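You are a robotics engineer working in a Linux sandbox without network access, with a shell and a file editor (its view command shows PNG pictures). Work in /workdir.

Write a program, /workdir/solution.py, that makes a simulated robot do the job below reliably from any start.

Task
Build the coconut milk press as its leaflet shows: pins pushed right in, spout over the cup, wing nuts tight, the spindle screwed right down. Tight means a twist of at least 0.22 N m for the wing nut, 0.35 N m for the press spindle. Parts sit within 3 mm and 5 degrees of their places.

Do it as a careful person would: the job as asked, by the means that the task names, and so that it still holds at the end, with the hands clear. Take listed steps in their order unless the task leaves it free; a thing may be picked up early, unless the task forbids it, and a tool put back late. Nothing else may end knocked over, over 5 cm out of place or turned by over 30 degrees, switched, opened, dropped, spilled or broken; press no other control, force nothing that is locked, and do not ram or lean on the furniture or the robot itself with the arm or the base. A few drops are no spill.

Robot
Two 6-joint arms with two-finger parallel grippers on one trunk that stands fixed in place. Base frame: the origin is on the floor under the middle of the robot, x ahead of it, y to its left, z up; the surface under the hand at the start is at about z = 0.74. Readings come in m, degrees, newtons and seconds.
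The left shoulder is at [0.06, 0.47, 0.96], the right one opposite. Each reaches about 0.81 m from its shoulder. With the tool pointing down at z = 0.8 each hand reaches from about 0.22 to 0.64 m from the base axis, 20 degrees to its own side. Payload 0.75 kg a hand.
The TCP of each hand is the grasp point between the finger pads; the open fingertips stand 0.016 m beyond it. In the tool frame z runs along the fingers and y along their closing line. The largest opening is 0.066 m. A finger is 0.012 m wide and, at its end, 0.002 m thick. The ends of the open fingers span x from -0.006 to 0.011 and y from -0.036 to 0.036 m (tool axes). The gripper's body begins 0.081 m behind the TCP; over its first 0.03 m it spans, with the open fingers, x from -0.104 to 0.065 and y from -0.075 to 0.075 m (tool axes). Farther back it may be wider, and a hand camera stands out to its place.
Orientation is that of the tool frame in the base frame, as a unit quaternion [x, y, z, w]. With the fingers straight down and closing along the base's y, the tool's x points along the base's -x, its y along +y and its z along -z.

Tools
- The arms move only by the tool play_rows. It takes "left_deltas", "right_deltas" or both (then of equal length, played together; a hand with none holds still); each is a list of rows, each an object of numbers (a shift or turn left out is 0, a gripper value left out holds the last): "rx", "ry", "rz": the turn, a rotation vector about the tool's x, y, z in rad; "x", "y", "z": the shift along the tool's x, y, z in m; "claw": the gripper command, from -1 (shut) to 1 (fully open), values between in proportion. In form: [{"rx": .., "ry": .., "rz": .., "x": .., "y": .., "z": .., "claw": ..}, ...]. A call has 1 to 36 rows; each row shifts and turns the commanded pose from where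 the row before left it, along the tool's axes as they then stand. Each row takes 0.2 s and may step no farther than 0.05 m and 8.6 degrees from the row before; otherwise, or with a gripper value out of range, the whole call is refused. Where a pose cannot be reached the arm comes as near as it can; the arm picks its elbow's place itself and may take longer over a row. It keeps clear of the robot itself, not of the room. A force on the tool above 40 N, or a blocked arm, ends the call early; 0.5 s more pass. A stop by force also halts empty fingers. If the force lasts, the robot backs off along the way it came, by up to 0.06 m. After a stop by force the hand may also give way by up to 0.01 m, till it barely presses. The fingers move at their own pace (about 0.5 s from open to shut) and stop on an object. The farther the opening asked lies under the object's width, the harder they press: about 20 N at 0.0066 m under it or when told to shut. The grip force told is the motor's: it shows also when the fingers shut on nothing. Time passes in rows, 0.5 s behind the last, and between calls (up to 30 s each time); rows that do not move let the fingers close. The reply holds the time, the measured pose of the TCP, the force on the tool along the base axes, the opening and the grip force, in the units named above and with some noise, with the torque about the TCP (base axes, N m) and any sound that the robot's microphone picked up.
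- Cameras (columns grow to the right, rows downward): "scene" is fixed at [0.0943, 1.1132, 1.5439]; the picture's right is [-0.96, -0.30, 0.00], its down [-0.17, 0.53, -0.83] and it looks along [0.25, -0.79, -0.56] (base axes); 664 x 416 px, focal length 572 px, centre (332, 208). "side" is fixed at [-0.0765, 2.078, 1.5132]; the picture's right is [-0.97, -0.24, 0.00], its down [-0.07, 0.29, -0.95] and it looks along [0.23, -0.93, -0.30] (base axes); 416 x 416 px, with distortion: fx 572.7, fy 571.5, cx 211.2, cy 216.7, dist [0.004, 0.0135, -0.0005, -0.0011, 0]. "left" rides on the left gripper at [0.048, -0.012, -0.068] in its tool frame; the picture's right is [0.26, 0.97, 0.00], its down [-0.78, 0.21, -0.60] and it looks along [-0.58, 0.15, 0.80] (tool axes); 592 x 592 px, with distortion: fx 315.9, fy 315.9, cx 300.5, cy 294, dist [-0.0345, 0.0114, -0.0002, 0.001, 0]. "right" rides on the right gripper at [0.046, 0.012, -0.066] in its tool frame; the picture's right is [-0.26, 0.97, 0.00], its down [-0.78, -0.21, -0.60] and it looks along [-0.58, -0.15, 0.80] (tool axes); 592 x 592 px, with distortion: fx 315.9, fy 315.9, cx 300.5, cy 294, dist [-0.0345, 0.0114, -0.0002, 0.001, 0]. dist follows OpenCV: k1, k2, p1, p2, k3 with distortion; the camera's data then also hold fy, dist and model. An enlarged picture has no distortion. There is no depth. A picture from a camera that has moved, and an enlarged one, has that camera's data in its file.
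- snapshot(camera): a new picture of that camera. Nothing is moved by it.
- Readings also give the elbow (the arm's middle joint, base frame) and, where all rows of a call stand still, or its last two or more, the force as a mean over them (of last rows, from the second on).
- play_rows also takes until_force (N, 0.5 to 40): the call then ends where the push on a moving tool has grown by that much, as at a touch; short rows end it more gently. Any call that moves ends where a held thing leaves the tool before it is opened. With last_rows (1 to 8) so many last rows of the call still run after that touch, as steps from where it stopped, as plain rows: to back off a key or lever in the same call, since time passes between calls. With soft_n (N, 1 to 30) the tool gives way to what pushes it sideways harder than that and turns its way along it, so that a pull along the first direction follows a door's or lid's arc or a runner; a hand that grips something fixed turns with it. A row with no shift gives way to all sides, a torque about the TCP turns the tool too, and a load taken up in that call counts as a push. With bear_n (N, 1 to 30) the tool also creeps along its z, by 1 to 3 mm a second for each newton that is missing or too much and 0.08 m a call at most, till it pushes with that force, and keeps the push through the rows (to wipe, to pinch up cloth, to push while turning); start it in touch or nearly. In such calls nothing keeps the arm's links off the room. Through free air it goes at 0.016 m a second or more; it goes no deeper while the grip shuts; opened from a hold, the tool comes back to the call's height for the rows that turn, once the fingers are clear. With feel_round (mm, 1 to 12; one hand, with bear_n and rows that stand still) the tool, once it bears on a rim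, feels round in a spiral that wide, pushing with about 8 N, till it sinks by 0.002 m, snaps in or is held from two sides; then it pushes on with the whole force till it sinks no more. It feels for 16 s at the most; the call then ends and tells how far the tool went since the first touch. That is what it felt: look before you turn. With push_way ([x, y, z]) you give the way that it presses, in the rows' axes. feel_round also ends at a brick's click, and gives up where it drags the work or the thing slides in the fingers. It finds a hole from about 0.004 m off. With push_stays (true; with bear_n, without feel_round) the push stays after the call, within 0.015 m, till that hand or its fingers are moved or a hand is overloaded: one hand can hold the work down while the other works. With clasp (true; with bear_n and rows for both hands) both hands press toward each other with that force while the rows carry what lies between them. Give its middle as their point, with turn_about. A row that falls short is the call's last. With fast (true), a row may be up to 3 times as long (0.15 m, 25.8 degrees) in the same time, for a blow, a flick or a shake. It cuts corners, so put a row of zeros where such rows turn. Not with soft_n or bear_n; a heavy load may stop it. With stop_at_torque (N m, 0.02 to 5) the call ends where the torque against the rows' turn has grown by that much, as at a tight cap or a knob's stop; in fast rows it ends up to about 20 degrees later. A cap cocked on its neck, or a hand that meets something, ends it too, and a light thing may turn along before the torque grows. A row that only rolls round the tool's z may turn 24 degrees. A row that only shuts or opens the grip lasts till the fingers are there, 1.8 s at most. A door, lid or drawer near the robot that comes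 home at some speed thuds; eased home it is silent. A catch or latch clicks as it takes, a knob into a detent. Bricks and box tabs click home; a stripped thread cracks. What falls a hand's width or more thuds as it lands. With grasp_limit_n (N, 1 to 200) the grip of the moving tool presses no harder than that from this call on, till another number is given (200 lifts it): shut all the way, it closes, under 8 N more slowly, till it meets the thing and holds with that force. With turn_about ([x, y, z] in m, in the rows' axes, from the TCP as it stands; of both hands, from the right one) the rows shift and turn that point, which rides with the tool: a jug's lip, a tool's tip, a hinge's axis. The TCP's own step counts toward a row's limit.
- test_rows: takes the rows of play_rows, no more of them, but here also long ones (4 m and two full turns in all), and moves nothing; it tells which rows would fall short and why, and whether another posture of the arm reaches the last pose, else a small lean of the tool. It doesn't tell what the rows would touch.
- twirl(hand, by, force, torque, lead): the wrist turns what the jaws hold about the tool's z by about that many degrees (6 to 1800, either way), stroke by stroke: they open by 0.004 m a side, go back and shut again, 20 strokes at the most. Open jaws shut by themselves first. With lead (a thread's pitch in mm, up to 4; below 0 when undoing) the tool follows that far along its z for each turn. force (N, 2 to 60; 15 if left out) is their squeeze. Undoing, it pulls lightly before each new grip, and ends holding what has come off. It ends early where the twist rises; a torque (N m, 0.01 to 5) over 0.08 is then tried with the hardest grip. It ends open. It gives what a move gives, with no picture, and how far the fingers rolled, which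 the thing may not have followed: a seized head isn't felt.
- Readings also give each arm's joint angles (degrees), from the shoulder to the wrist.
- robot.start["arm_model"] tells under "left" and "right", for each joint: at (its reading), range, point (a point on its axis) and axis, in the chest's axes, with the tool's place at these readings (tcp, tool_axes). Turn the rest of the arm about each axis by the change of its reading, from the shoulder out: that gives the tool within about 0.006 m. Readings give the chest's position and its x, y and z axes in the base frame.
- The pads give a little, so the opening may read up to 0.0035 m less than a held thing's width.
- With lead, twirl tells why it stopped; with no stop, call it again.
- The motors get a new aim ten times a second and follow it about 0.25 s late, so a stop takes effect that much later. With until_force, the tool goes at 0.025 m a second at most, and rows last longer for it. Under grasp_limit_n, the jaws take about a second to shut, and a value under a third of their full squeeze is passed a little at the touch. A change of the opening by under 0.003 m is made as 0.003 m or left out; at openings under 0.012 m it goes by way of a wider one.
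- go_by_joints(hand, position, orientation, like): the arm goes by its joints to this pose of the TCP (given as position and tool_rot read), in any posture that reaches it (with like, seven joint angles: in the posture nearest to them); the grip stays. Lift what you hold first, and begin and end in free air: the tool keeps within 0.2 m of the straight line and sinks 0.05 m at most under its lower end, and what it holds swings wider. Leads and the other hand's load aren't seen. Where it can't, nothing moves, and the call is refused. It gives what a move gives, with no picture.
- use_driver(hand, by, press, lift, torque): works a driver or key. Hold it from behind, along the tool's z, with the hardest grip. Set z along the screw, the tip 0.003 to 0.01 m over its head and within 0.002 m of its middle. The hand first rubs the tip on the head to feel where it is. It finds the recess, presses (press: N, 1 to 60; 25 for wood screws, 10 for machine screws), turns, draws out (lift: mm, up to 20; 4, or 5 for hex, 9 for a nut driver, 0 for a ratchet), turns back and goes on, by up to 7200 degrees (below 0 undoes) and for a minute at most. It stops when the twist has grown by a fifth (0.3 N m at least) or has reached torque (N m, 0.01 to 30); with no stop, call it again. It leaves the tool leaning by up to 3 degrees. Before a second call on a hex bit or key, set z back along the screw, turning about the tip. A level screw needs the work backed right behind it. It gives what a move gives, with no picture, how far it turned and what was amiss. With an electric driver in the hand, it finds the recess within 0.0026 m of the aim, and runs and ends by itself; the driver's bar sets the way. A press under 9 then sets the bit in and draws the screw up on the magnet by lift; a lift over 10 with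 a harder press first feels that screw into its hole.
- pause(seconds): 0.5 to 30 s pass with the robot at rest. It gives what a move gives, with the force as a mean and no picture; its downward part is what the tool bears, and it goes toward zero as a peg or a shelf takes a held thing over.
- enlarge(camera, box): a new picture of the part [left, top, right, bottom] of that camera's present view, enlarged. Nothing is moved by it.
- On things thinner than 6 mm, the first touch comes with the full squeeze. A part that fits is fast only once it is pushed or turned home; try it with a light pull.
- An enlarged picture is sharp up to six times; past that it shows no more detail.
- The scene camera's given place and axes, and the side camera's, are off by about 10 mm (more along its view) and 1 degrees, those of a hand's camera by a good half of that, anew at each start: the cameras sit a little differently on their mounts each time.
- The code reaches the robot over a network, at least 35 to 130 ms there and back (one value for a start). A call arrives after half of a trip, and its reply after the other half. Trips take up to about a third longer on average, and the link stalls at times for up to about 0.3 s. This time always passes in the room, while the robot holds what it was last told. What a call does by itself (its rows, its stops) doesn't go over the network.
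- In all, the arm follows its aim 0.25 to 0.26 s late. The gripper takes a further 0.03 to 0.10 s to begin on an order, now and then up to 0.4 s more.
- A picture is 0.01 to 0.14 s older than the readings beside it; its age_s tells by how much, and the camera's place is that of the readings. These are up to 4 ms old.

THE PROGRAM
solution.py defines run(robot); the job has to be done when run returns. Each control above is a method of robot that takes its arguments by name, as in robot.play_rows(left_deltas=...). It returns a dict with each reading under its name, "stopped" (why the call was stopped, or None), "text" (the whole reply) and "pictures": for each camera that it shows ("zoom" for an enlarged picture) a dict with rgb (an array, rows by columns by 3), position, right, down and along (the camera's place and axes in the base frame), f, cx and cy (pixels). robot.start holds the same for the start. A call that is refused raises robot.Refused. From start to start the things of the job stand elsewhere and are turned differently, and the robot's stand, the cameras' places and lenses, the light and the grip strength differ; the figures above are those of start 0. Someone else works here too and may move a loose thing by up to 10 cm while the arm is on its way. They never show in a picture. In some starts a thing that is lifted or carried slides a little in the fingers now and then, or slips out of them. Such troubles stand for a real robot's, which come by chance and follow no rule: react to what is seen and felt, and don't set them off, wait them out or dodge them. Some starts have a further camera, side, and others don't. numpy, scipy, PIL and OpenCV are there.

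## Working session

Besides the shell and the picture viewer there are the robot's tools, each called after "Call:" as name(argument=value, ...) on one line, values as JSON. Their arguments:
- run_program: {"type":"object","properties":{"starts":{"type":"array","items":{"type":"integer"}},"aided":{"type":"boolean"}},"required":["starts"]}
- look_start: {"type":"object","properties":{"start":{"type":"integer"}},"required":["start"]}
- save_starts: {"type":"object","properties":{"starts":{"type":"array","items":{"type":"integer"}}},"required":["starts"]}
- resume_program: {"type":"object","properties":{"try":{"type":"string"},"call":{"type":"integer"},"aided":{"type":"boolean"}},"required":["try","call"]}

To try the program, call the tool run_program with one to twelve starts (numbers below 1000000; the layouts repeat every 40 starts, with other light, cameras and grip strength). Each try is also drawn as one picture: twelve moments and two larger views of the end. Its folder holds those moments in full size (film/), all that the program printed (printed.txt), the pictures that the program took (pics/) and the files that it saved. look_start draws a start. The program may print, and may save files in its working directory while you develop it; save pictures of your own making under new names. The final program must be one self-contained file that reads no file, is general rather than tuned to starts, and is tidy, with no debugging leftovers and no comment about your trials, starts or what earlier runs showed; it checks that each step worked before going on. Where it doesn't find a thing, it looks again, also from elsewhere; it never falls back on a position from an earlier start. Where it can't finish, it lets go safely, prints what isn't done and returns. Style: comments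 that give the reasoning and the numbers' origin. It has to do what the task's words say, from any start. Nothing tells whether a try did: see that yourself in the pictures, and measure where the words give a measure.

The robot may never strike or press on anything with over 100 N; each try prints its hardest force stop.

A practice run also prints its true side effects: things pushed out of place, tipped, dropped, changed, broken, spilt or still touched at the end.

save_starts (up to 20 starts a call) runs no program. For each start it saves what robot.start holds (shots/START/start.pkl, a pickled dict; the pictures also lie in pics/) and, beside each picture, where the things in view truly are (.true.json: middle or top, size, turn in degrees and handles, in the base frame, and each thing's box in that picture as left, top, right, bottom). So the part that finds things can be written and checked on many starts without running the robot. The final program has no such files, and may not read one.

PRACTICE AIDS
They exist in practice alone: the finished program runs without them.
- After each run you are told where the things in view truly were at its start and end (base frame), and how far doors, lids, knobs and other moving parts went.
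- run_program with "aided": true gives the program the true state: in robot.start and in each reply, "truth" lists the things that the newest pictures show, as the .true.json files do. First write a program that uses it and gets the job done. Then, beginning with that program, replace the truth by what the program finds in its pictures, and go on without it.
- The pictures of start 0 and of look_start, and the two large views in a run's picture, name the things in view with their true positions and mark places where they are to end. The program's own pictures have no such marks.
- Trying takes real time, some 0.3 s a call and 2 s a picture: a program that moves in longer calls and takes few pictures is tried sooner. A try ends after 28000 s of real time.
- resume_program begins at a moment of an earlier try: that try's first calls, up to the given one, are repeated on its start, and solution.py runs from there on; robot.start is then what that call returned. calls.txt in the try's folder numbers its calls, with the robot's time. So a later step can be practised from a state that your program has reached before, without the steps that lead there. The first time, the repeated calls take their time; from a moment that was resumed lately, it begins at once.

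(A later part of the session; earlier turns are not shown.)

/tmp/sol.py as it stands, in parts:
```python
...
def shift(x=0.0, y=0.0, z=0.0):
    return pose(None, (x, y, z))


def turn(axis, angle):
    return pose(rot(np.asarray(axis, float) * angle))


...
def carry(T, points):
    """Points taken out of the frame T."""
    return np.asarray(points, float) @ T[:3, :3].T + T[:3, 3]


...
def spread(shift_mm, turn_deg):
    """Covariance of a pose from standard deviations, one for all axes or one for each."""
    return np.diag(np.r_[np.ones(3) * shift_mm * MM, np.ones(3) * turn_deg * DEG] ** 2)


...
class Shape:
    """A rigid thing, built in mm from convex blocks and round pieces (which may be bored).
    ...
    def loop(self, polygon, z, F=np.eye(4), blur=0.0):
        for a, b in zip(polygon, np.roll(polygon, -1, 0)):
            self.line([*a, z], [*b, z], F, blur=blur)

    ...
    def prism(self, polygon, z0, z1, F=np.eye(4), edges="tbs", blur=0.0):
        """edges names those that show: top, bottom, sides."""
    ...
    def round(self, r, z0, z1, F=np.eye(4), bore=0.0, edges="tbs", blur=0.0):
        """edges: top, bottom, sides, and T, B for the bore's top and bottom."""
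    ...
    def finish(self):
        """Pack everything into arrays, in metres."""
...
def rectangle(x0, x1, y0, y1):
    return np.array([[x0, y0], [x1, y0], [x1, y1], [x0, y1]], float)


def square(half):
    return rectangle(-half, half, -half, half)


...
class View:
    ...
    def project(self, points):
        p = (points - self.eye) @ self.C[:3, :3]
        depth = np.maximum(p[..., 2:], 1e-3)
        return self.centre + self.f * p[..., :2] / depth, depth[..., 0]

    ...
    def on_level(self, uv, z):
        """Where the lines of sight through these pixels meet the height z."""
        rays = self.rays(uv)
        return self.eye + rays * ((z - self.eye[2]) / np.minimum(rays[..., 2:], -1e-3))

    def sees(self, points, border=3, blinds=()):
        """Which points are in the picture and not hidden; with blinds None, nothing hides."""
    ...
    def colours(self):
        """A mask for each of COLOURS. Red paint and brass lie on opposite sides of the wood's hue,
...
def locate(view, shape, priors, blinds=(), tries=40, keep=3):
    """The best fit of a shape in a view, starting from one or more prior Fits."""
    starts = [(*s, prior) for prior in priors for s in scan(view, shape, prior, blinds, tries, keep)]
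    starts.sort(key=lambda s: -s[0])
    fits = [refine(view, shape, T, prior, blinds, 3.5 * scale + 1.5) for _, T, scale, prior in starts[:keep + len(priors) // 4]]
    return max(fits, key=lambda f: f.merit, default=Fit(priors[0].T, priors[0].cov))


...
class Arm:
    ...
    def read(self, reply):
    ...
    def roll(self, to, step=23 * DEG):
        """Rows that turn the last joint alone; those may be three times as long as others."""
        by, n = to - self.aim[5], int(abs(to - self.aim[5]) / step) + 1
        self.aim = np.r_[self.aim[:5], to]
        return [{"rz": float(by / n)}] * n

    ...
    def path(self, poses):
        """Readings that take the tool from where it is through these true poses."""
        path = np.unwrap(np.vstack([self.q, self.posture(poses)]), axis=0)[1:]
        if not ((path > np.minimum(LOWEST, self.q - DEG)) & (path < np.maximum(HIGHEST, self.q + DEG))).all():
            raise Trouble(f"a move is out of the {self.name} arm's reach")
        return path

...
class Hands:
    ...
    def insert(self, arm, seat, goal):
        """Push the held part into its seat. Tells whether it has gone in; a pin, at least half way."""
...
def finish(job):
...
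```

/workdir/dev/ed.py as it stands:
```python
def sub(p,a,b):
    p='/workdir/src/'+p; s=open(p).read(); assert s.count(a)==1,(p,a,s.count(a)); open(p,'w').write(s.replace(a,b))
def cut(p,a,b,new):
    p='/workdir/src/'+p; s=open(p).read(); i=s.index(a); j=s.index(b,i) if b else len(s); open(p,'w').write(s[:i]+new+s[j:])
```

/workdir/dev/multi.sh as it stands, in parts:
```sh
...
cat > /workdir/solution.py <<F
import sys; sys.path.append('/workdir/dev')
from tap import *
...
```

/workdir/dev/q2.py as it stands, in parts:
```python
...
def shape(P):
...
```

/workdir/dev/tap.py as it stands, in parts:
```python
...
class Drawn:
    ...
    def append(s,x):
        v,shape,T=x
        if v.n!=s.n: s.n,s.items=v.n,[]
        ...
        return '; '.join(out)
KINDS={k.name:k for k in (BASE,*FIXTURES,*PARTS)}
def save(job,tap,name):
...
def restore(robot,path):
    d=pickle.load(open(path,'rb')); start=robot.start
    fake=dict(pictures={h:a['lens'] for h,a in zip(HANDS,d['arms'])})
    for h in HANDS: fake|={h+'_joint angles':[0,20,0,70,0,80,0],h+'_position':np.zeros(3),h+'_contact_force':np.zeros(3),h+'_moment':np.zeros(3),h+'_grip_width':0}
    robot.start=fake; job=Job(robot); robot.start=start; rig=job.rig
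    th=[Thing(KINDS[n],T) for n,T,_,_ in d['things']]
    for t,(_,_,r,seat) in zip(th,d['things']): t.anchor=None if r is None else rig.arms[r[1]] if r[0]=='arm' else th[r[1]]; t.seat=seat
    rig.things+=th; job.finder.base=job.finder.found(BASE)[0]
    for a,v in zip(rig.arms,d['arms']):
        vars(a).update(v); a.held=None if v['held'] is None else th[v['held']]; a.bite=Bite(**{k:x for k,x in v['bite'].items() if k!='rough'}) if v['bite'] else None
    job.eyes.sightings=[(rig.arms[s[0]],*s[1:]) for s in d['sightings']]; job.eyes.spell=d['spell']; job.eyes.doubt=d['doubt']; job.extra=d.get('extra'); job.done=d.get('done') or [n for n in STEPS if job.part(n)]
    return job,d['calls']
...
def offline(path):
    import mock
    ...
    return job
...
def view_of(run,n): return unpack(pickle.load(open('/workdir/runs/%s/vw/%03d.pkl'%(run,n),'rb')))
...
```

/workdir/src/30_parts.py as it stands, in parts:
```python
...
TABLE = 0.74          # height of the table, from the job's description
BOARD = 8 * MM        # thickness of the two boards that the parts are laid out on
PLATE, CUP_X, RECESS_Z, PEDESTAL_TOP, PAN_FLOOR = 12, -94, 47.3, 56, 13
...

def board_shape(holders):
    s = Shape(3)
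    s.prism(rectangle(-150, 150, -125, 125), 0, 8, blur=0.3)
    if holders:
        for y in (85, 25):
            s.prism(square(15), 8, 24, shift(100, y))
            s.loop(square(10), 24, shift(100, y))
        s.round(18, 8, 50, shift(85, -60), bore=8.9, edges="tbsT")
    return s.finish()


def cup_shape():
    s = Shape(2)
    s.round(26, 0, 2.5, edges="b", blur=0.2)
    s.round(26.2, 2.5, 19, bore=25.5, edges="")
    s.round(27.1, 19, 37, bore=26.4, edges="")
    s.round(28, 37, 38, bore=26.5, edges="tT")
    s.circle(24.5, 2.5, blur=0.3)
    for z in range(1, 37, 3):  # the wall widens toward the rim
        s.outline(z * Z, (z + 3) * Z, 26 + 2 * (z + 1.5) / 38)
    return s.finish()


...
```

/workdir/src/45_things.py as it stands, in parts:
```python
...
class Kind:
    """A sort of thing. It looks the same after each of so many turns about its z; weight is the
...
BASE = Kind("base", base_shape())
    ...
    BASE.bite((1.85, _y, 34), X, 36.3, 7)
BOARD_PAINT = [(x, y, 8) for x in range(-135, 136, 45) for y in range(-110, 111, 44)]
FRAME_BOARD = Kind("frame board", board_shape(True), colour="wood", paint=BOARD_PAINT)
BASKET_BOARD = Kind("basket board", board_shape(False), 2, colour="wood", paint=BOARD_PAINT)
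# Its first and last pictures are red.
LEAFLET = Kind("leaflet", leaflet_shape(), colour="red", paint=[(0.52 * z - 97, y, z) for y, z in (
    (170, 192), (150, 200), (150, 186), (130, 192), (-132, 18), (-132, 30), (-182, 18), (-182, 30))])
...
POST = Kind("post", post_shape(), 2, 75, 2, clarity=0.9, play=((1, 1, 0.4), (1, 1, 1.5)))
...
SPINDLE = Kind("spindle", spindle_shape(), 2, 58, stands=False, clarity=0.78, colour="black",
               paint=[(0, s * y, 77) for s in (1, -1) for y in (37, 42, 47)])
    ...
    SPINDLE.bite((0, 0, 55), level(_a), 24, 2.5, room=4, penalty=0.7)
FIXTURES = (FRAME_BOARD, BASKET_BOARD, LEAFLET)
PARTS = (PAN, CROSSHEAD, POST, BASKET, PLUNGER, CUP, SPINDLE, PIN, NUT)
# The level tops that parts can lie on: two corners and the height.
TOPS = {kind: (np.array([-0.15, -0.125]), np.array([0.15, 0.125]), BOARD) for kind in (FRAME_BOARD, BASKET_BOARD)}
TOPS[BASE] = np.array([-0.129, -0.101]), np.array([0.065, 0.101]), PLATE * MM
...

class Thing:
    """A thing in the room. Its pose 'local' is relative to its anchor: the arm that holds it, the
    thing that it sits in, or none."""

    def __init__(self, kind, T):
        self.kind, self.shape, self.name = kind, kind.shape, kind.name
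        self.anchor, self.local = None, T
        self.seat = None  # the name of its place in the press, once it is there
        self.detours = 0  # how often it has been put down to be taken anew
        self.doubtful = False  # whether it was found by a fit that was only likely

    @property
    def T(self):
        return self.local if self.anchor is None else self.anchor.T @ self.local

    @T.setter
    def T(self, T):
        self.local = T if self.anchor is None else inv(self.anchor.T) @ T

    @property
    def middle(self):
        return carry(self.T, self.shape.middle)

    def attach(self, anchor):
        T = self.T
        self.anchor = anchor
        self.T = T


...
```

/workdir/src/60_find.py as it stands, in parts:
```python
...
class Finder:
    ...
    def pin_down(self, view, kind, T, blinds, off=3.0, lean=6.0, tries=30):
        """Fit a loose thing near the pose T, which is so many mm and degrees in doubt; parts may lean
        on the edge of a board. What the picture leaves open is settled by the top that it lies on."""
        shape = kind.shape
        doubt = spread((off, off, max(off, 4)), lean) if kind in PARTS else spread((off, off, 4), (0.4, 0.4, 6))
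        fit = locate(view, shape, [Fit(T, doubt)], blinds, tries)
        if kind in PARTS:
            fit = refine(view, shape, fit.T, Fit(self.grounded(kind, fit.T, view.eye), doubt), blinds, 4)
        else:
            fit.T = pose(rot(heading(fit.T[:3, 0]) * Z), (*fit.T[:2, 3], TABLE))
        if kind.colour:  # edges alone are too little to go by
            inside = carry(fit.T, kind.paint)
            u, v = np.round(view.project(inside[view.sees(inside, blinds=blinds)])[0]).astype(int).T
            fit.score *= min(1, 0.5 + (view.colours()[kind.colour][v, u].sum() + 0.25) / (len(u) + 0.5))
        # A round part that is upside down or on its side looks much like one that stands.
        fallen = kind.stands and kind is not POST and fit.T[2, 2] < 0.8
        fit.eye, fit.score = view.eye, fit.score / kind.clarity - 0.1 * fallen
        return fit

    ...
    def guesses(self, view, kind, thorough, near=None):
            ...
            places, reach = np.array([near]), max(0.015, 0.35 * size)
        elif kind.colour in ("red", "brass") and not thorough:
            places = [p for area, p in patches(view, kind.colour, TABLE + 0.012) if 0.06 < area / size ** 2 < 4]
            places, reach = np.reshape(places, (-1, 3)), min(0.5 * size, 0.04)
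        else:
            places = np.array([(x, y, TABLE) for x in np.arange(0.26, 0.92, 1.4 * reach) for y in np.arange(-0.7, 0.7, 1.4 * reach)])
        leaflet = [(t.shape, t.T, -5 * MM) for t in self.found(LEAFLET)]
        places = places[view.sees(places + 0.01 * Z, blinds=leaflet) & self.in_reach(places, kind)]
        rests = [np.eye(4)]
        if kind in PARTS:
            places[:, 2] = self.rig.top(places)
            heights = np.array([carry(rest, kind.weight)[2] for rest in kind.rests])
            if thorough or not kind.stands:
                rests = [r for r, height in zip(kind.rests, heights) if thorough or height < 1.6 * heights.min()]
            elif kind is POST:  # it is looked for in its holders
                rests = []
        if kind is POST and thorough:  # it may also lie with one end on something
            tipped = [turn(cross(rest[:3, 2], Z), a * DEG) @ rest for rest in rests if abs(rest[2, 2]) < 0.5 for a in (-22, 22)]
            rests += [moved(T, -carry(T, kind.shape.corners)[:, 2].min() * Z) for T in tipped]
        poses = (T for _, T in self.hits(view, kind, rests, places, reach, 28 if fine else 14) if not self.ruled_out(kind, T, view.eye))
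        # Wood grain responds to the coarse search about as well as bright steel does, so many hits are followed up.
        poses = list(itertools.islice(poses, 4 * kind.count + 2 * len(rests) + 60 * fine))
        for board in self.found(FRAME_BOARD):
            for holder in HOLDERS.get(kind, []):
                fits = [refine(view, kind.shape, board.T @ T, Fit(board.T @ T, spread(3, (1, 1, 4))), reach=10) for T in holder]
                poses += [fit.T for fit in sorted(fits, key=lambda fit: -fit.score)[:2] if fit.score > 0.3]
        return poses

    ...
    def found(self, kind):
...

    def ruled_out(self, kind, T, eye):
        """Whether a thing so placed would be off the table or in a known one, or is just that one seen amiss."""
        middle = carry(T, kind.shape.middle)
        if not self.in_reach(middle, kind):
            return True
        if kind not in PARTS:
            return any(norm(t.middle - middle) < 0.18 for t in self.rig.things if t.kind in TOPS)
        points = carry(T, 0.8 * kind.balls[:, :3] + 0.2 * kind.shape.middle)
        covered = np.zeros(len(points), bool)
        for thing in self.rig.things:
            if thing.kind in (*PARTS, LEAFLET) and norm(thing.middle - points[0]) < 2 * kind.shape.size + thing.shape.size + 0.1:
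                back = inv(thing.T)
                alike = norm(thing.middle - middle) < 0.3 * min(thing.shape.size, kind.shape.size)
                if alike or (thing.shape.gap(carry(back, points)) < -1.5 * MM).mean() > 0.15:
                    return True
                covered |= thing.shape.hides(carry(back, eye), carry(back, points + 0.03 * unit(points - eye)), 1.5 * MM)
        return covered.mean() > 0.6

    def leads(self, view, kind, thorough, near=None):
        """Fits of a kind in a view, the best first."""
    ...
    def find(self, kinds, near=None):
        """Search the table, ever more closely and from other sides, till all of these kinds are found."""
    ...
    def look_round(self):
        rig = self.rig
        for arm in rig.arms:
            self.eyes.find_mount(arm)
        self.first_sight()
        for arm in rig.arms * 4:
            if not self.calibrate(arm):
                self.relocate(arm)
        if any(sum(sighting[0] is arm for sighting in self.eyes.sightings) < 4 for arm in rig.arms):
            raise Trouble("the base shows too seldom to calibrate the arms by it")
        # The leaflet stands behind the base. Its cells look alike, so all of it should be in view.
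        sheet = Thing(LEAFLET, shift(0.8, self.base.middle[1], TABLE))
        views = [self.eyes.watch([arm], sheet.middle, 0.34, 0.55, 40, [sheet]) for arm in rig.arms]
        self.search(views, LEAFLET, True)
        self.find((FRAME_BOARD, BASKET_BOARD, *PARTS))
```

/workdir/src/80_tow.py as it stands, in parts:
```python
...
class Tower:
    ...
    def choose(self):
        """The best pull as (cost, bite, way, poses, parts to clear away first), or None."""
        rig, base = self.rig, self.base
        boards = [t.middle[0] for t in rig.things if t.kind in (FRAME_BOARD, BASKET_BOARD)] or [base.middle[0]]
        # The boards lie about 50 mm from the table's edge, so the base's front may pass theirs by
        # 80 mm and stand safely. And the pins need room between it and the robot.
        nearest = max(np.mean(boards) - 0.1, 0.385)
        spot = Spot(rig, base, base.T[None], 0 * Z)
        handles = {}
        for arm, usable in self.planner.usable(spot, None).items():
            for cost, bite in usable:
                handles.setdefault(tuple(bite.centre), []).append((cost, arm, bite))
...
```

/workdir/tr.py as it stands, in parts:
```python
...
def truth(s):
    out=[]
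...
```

```bash
cd /workdir; export OMP_NUM_THREADS=1 OPENBLAS_NUM_THREADS=1; cp -r src /tmp/src_bak9; sed -n 58,70p src/80_tow.py; cat > /tmp/e.py <<'E'
import sys; sys.path.insert(0,'/workdir/dev')
from ed import *
cut('30_parts.py','def board_shape(holders):','def cup_shape','''def board_shape():
    s = Shape(3)
    s.prism(rectangle(-150, 150, -125, 125), 0, BOARD_TOP, blur=0.3)
    return s.finish()


def rack_shape():
    """The holders for the posts and the spindle, in the frame of the board that carries them."""
    s = Shape(2)
    for y in (85, 25):
        s.prism(square(15), BOARD_TOP, 24, shift(100, y))
        s.loop(square(10), 24, shift(100, y))
    s.round(18, BOARD_TOP, 50, shift(85, -60), bore=8.9, edges="tbsT")
    return s.finish()


''')
sub('30_parts.py','''BOARD = 8 * MM        # thickness''','''BOARD_TOP = 8         # thickness''')
cut('45_things.py','BOARD_PAINT =','# Its first and last','''BOARD = Kind("board", board_shape(), 2, count=2)
# Points just inside a board's edge, and beside each a point on the table (mm).
BOARD_RIM = np.array([[(*(a + (b - a) * t), z) for a, b in zip(corners, np.roll(corners, -1, 0)) for t in np.linspace(0.05, 0.95, 15)]
                      for corners, z in ((rectangle(-143, 143, -118, 118), BOARD_TOP), (rectangle(-166, 166, -141, 141), 0))])
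RACK = Kind("rack", rack_shape(), clarity=0.85)
''')
sub('45_things.py','FIXTURES = (FRAME_BOARD, BASKET_BOARD, LEAFLET)\n','')
cut('45_things.py','TOPS = {kind','class Thing','''TOPS = {BOARD: (np.array([-0.15, -0.125]), np.array([0.15, 0.125]), BOARD_TOP * MM),
        BASE: (np.array([-0.129, -0.101]), np.array([0.065, 0.101]), PLATE * MM)}
# Where a kind usually is: on or in which other kind, and in which poses (a list for each place).
HAUNTS = {RACK: (BOARD, [BOARD.symmetries]),
          POST: (RACK, [[shift(100 * MM, y * MM, BOARD_TOP * MM)] for y in (85, 25)]),
          SPINDLE: (RACK, [[shift(85 * MM, -60 * MM, 9.6 * MM) @ turn(Z, a * DEG) for a in range(0, 180, 12)]])}


''')
cut('60_find.py','        for board in self.found(FRAME_BOARD):','        return poses','''        host, haunts = HAUNTS.get(kind, (None, []))
        for thing, haunt in itertools.product(self.found(host), haunts):
            fits = [locate(view, kind.shape, [Fit(thing.T @ T, spread(4, (1, 1, 4)))], tries=10) for T in haunt]
            poses += [fit.T for fit in sorted(fits, key=lambda fit: -fit.score)[:2] if fit.score > 0.3]
''')
sub('60_find.py','''        rests = [np.eye(4)]
''','''        rests = [np.eye(4)] * (kind is not RACK)
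''')
sub('60_find.py','''            return any(norm(t.middle - middle) < 0.18 for t in self.rig.things if t.kind in TOPS)
''','''            return kind is not RACK and any(norm(t.middle - middle) < 0.18 for t in self.rig.things if t.kind in TOPS)
''')
sub('60_find.py','''        # A round part that is upside''','''        if kind is BOARD:  # parts hide some of its edge; but wherever wood meets wood there, the board is the lighter
            rim = carry(fit.T, BOARD_RIM * MM)
            seen = view.sees(rim[0], blinds=blinds) & view.sees(rim[1], blinds=blinds)
            u, v = np.intp(view.project(rim[:, seen])[0]).transpose(2, 0, 1)
            wood, light = view.colours()["wood"][v, u].all(0), view.rgb[v, u].mean(2)
            fit.score = (fit.score + 0.1) * (wood & (light[0] > 1.15 * light[1])).sum() / (wood.sum() + 1)
        # A round part that is upside''')
sub('60_find.py','self.find((FRAME_BOARD, BASKET_BOARD, *PARTS))','self.find((BOARD, RACK, *PARTS))')
sub('80_tow.py','if t.kind in (FRAME_BOARD, BASKET_BOARD)]','if t.kind is BOARD]')
p='/workdir/dev/tap.py'; s=open(p).read()
s=s.replace("KINDS={k.name:k for k in (BASE,*FIXTURES,*PARTS)}","KINDS={k.name:k for k in (BASE,BOARD,RACK,LEAFLET,*PARTS)}|{'frame board':BOARD,'basket board':BOARD}")
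s=s.replace("    rig.things+=th; job","    rig.things+=th+[Thing(RACK,T) for n,T,_,_ in d['things'] if n=='frame board']; job")
open(p,'w').write(s)
E
python /tmp/e.py; cat > /tmp/a.py <<'E'
import sys,glob,json,re; sys.path.insert(0,'/workdir/dev')
from tap import *
import tr
np.set_printoptions(precision=0,suppress=True,linewidth=150)
job=offline('043_start42/ck_survey.pkl'); F=job.finder; B=F.base
for run in sorted(glob.glob('/workdir/runs/04[34]_start*'))[int(sys.argv[1])::2]:
    run=run.split('/')[-1]; s=int(run.split('start')[1])%40; log=open('/workdir/runs/%s/log.txt'%run).read()
    job.rig.things[:]=[]
    tru=[np.array(t['centre']) for t in tr.truth(s) if 'board' in t['name']]
    ns=[int(x) for x in re.findall(r'v(\d+) close \w+ board',log)]; n=ns[0]
    out=[]; t0=time.time()
    for k in [n-2,n-1]+ns[:2]:
        v=view_of(run,k); L=F.leads(v,BOARD,False,None if k<n else v.on_level(v.limit/2,TABLE)); good=[f for f in L if min(norm((carry(f.T,BOARD.shape.middle)-c)[:2]) for c in tru)<.016]
        rack=''
        if good:
            job.rig.things[:]=[Thing(BOARD,good[0].T)]; R=F.leads(v,RACK,False); rack='R'+'/'.join('%.2f'%f.merit for f in R); job.rig.things[:]=[]
        out.append('%.2f|%.2f %s'%(max([f.merit for f in good],default=0),max([f.merit for f in L if f not in good],default=0),rack))
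    print(run,out,'%.0fs'%(time.time()-t0),flush=True)
E
python /tmp/a.py 0 > /tmp/o0 2>&1 & python /tmp/a.py 1 > /tmp/o1 2>&1; wait; sort /tmp/o0 /tmp/o1
```

```text
        return self.planner.detour(self.planner.source(thing), keep_off=on_course)

    def choose(self):
        """The best pull as (cost, bite, way, poses, parts to clear away first), or None."""
        rig, base = self.rig, self.base
        boards = [t.middle[0] for t in rig.things if t.kind in (FRAME_BOARD, BASKET_BOARD)] or [base.middle[0]]
        # The boards lie about 50 mm from the table's edge, so the base's front may pass theirs by
        # 80 mm and stand safely. And the pins need room between it and the robot.
        nearest = max(np.mean(boards) - 0.1, 0.385)
        spot = Spot(rig, base, base.T[None], 0 * Z)
        handles = {}
        for arm, usable in self.planner.usable(spot, None).items():
043_start40 ['0.86|0.35 R', '0.82|0.42 R0.75', '0.00|0.48 ', '0.81|0.00 R'] 2s
043_start41 ['0.84|0.34 R', '0.81|0.34 R0.79', '0.79|0.00 R0.78', '0.80|0.00 R'] 2s
043_start42 ['0.83|0.32 R', '0.68|0.32 R0.82', '0.78|0.00 R0.80', '0.72|0.00 R'] 2s
043_start43 ['0.72|0.41 R0.63', '0.87|0.44 R0.79', '0.80|0.00 R0.78', '0.79|0.00 R'] 2s
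043_start44 ['0.86|0.26 R', '0.82|0.47 R0.72', '0.77|0.00 R0.72', '0.72|0.00 R'] 2s
043_start45 ['0.67|0.12 R', '0.85|0.47 R0.81', '0.86|0.00 R0.88', '0.64|0.00 R'] 2s
043_start46 ['0.56|0.34 R', '0.75|0.56 R0.86', '0.83|0.00 R0.82', '0.63|0.00 R'] 2s
043_start47 ['0.61|0.32 R', '0.77|0.44 R0.83', '0.86|0.00 R0.83', '0.69|0.00 R'] 2s
043_start48 ['-0.02|0.29 R', '0.00|0.48 ', '0.00|0.75 ', '0.13|0.00 R'] 2s
043_start49 ['0.68|0.40 R', '0.79|0.38 R0.85', '0.80|0.00 R0.85', '0.69|0.00 R'] 2s
044_start50 ['0.00|0.21 ', '0.61|0.48 R', '0.73|0.00 R', '0.71|0.00 R0.86'] 2s
044_start51 ['0.54|0.35 R', '0.83|0.41 R0.83', '0.87|0.00 R0.82', '0.00|0.25 '] 2s
044_start52 ['-0.00|-0.01 R', '0.64|0.22 R0.71', '0.60|0.00 R0.73', '-0.01|0.00 R'] 2s
044_start53 ['0.82|0.19 R', '0.84|0.50 R0.81', '0.88|0.00 R0.84', '0.74|0.00 R'] 2s
044_start54 ['0.74|0.34 R', '0.77|0.60 R0.82', '0.78|0.00 R0.83', '0.81|0.00 R'] 2s
044_start55 ['0.66|0.29 R', '0.80|0.42 R0.46', '0.00|0.35 ', '0.69|0.00 R'] 2s
044_start56 ['0.80|0.31 R', '0.88|0.45 R0.78', '0.79|0.00 R', '0.90|0.00 R0.78'] 2s
044_start57 ['0.74|0.29 R', '0.88|0.47 R0.87', '0.83|0.00 R0.87', '0.80|0.00 R'] 2s
044_start58 ['0.60|0.43 R', '0.82|0.47 R0.78', '0.81|0.00 R0.81', '0.47|0.00 R'] 2s
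```

```bash
cd /workdir; ls; ls runs | tail -15; grep -n "BOARD\|FIXTURES\|HOLDERS\|RACK\|HAUNTS" -r src dev/*.py | cut -c1-170; wc -l src/*
```

```text
dev
mont.py
pics
runs
shots
solution.py
src
start0
tr.py
v
043_start44
043_start45
043_start46
043_start47
043_start48
043_start49
044_start50
044_start51
044_start52
044_start53
044_start54
044_start55
044_start56
044_start57
044_start58
src/60_find.py:104:        if kind is BOARD:  # parts hide some of its edge; but wherever wood meets wood there, the board is the lighter
src/60_find.py:105:            rim = carry(fit.T, BOARD_RIM * MM)
src/60_find.py:158:        rests = [np.eye(4)] * (kind is not RACK)
src/60_find.py:172:        host, haunts = HAUNTS.get(kind, (None, []))
src/60_find.py:195:            return kind is not RACK and any(norm(t.middle - middle) < 0.18 for t in self.rig.things if t.kind in TOPS)
src/60_find.py:360:        self.find((BOARD, RACK, *PARTS))
src/45_things.py:76:BOARD = Kind("board", board_shape(), 2, count=2)
src/45_things.py:78:BOARD_RIM = np.array([[(*(a + (b - a) * t), z) for a, b in zip(corners, np.roll(corners, -1, 0)) for t in np.linspace(0.05, 0.95, 15)]
src/45_things.py:79:                      for corners, z in ((rectangle(-143, 143, -118, 118), BOARD_TOP), (rectangle(-166, 166, -141, 141), 0))])
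src/45_things.py:80:RACK = Kind("rack", rack_shape(), clarity=0.85)
src/45_things.py:115:TOPS = {BOARD: (np.array([-0.15, -0.125]), np.array([0.15, 0.125]), BOARD_TOP * MM),
src/45_things.py:118:HAUNTS = {RACK: (BOARD, [BOARD.symmetries]),
src/45_things.py:119:          POST: (RACK, [[shift(100 * MM, y * MM, BOARD_TOP * MM)] for y in (85, 25)]),
src/45_things.py:120:          SPINDLE: (RACK, [[shift(85 * MM, -60 * MM, 9.6 * MM) @ turn(Z, a * DEG) for a in range(0, 180, 12)]])}
src/80_tow.py:64:        boards = [t.middle[0] for t in rig.things if t.kind is BOARD] or [base.middle[0]]
src/30_parts.py:9:BOARD_TOP = 8         # thickness of the two boards that the parts are laid out on
src/30_parts.py:38:    s.prism(rectangle(-150, 150, -125, 125), 0, BOARD_TOP, blur=0.3)
src/30_parts.py:46:        s.prism(square(15), BOARD_TOP, 24, shift(100, y))
src/30_parts.py:48:    s.round(18, BOARD_TOP, 50, shift(85, -60), bore=8.9, edges="tbsT")
dev/f1.py:9:        print('view',i); v=d['views'][i]; F.search(v,FIXTURES+PARTS)
dev/f2.py:2:KINDS={k.name:k for k in (BASE,*FIXTURES,*PARTS)}
dev/f4.py:7:    rig.things=[t for t in rig.things if t.kind not in (*PARTS,FRAME_BOARD,BASKET_BOARD)]
dev/f4.py:9:    for kind in (FRAME_BOARD,BASKET_BOARD,*PARTS):
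dev/p2.py:18:            T=max(Ts,key=lambda T:min(rig.room(placed(T,k.balls),skip=[x for x in rig.things if x.kind is not FRAME_BOARD]),-.001)-abs(carry(T,k.shape.middle
dev/p5.py:3:    job=world(s); fb=job.finder.found(FRAME_BOARD)[0]
dev/tap.py:44:KINDS={k.name:k for k in (BASE,BOARD,RACK,LEAFLET,*PARTS)}|{'frame board':BOARD,'basket board':BOARD}
dev/tap.py:59:    rig.things+=th+[Thing(RACK,T) for n,T,_,_ in d['things'] if n=='frame board']; job.finder.base=job.finder.found(BASE)[0]
   152 src/00_head.py
   138 src/10_shape.py
   255 src/20_fit.py
   247 src/30_parts.py
   310 src/40_arm.py
   162 src/45_things.py
   174 src/50_rig.py
   246 src/55_eyes.py
   360 src/60_find.py
   210 src/70_plan.py
   352 src/75_hands.py
   119 src/80_tow.py
   125 src/85_screw.py
   232 src/90_job.py
  3082 total
```

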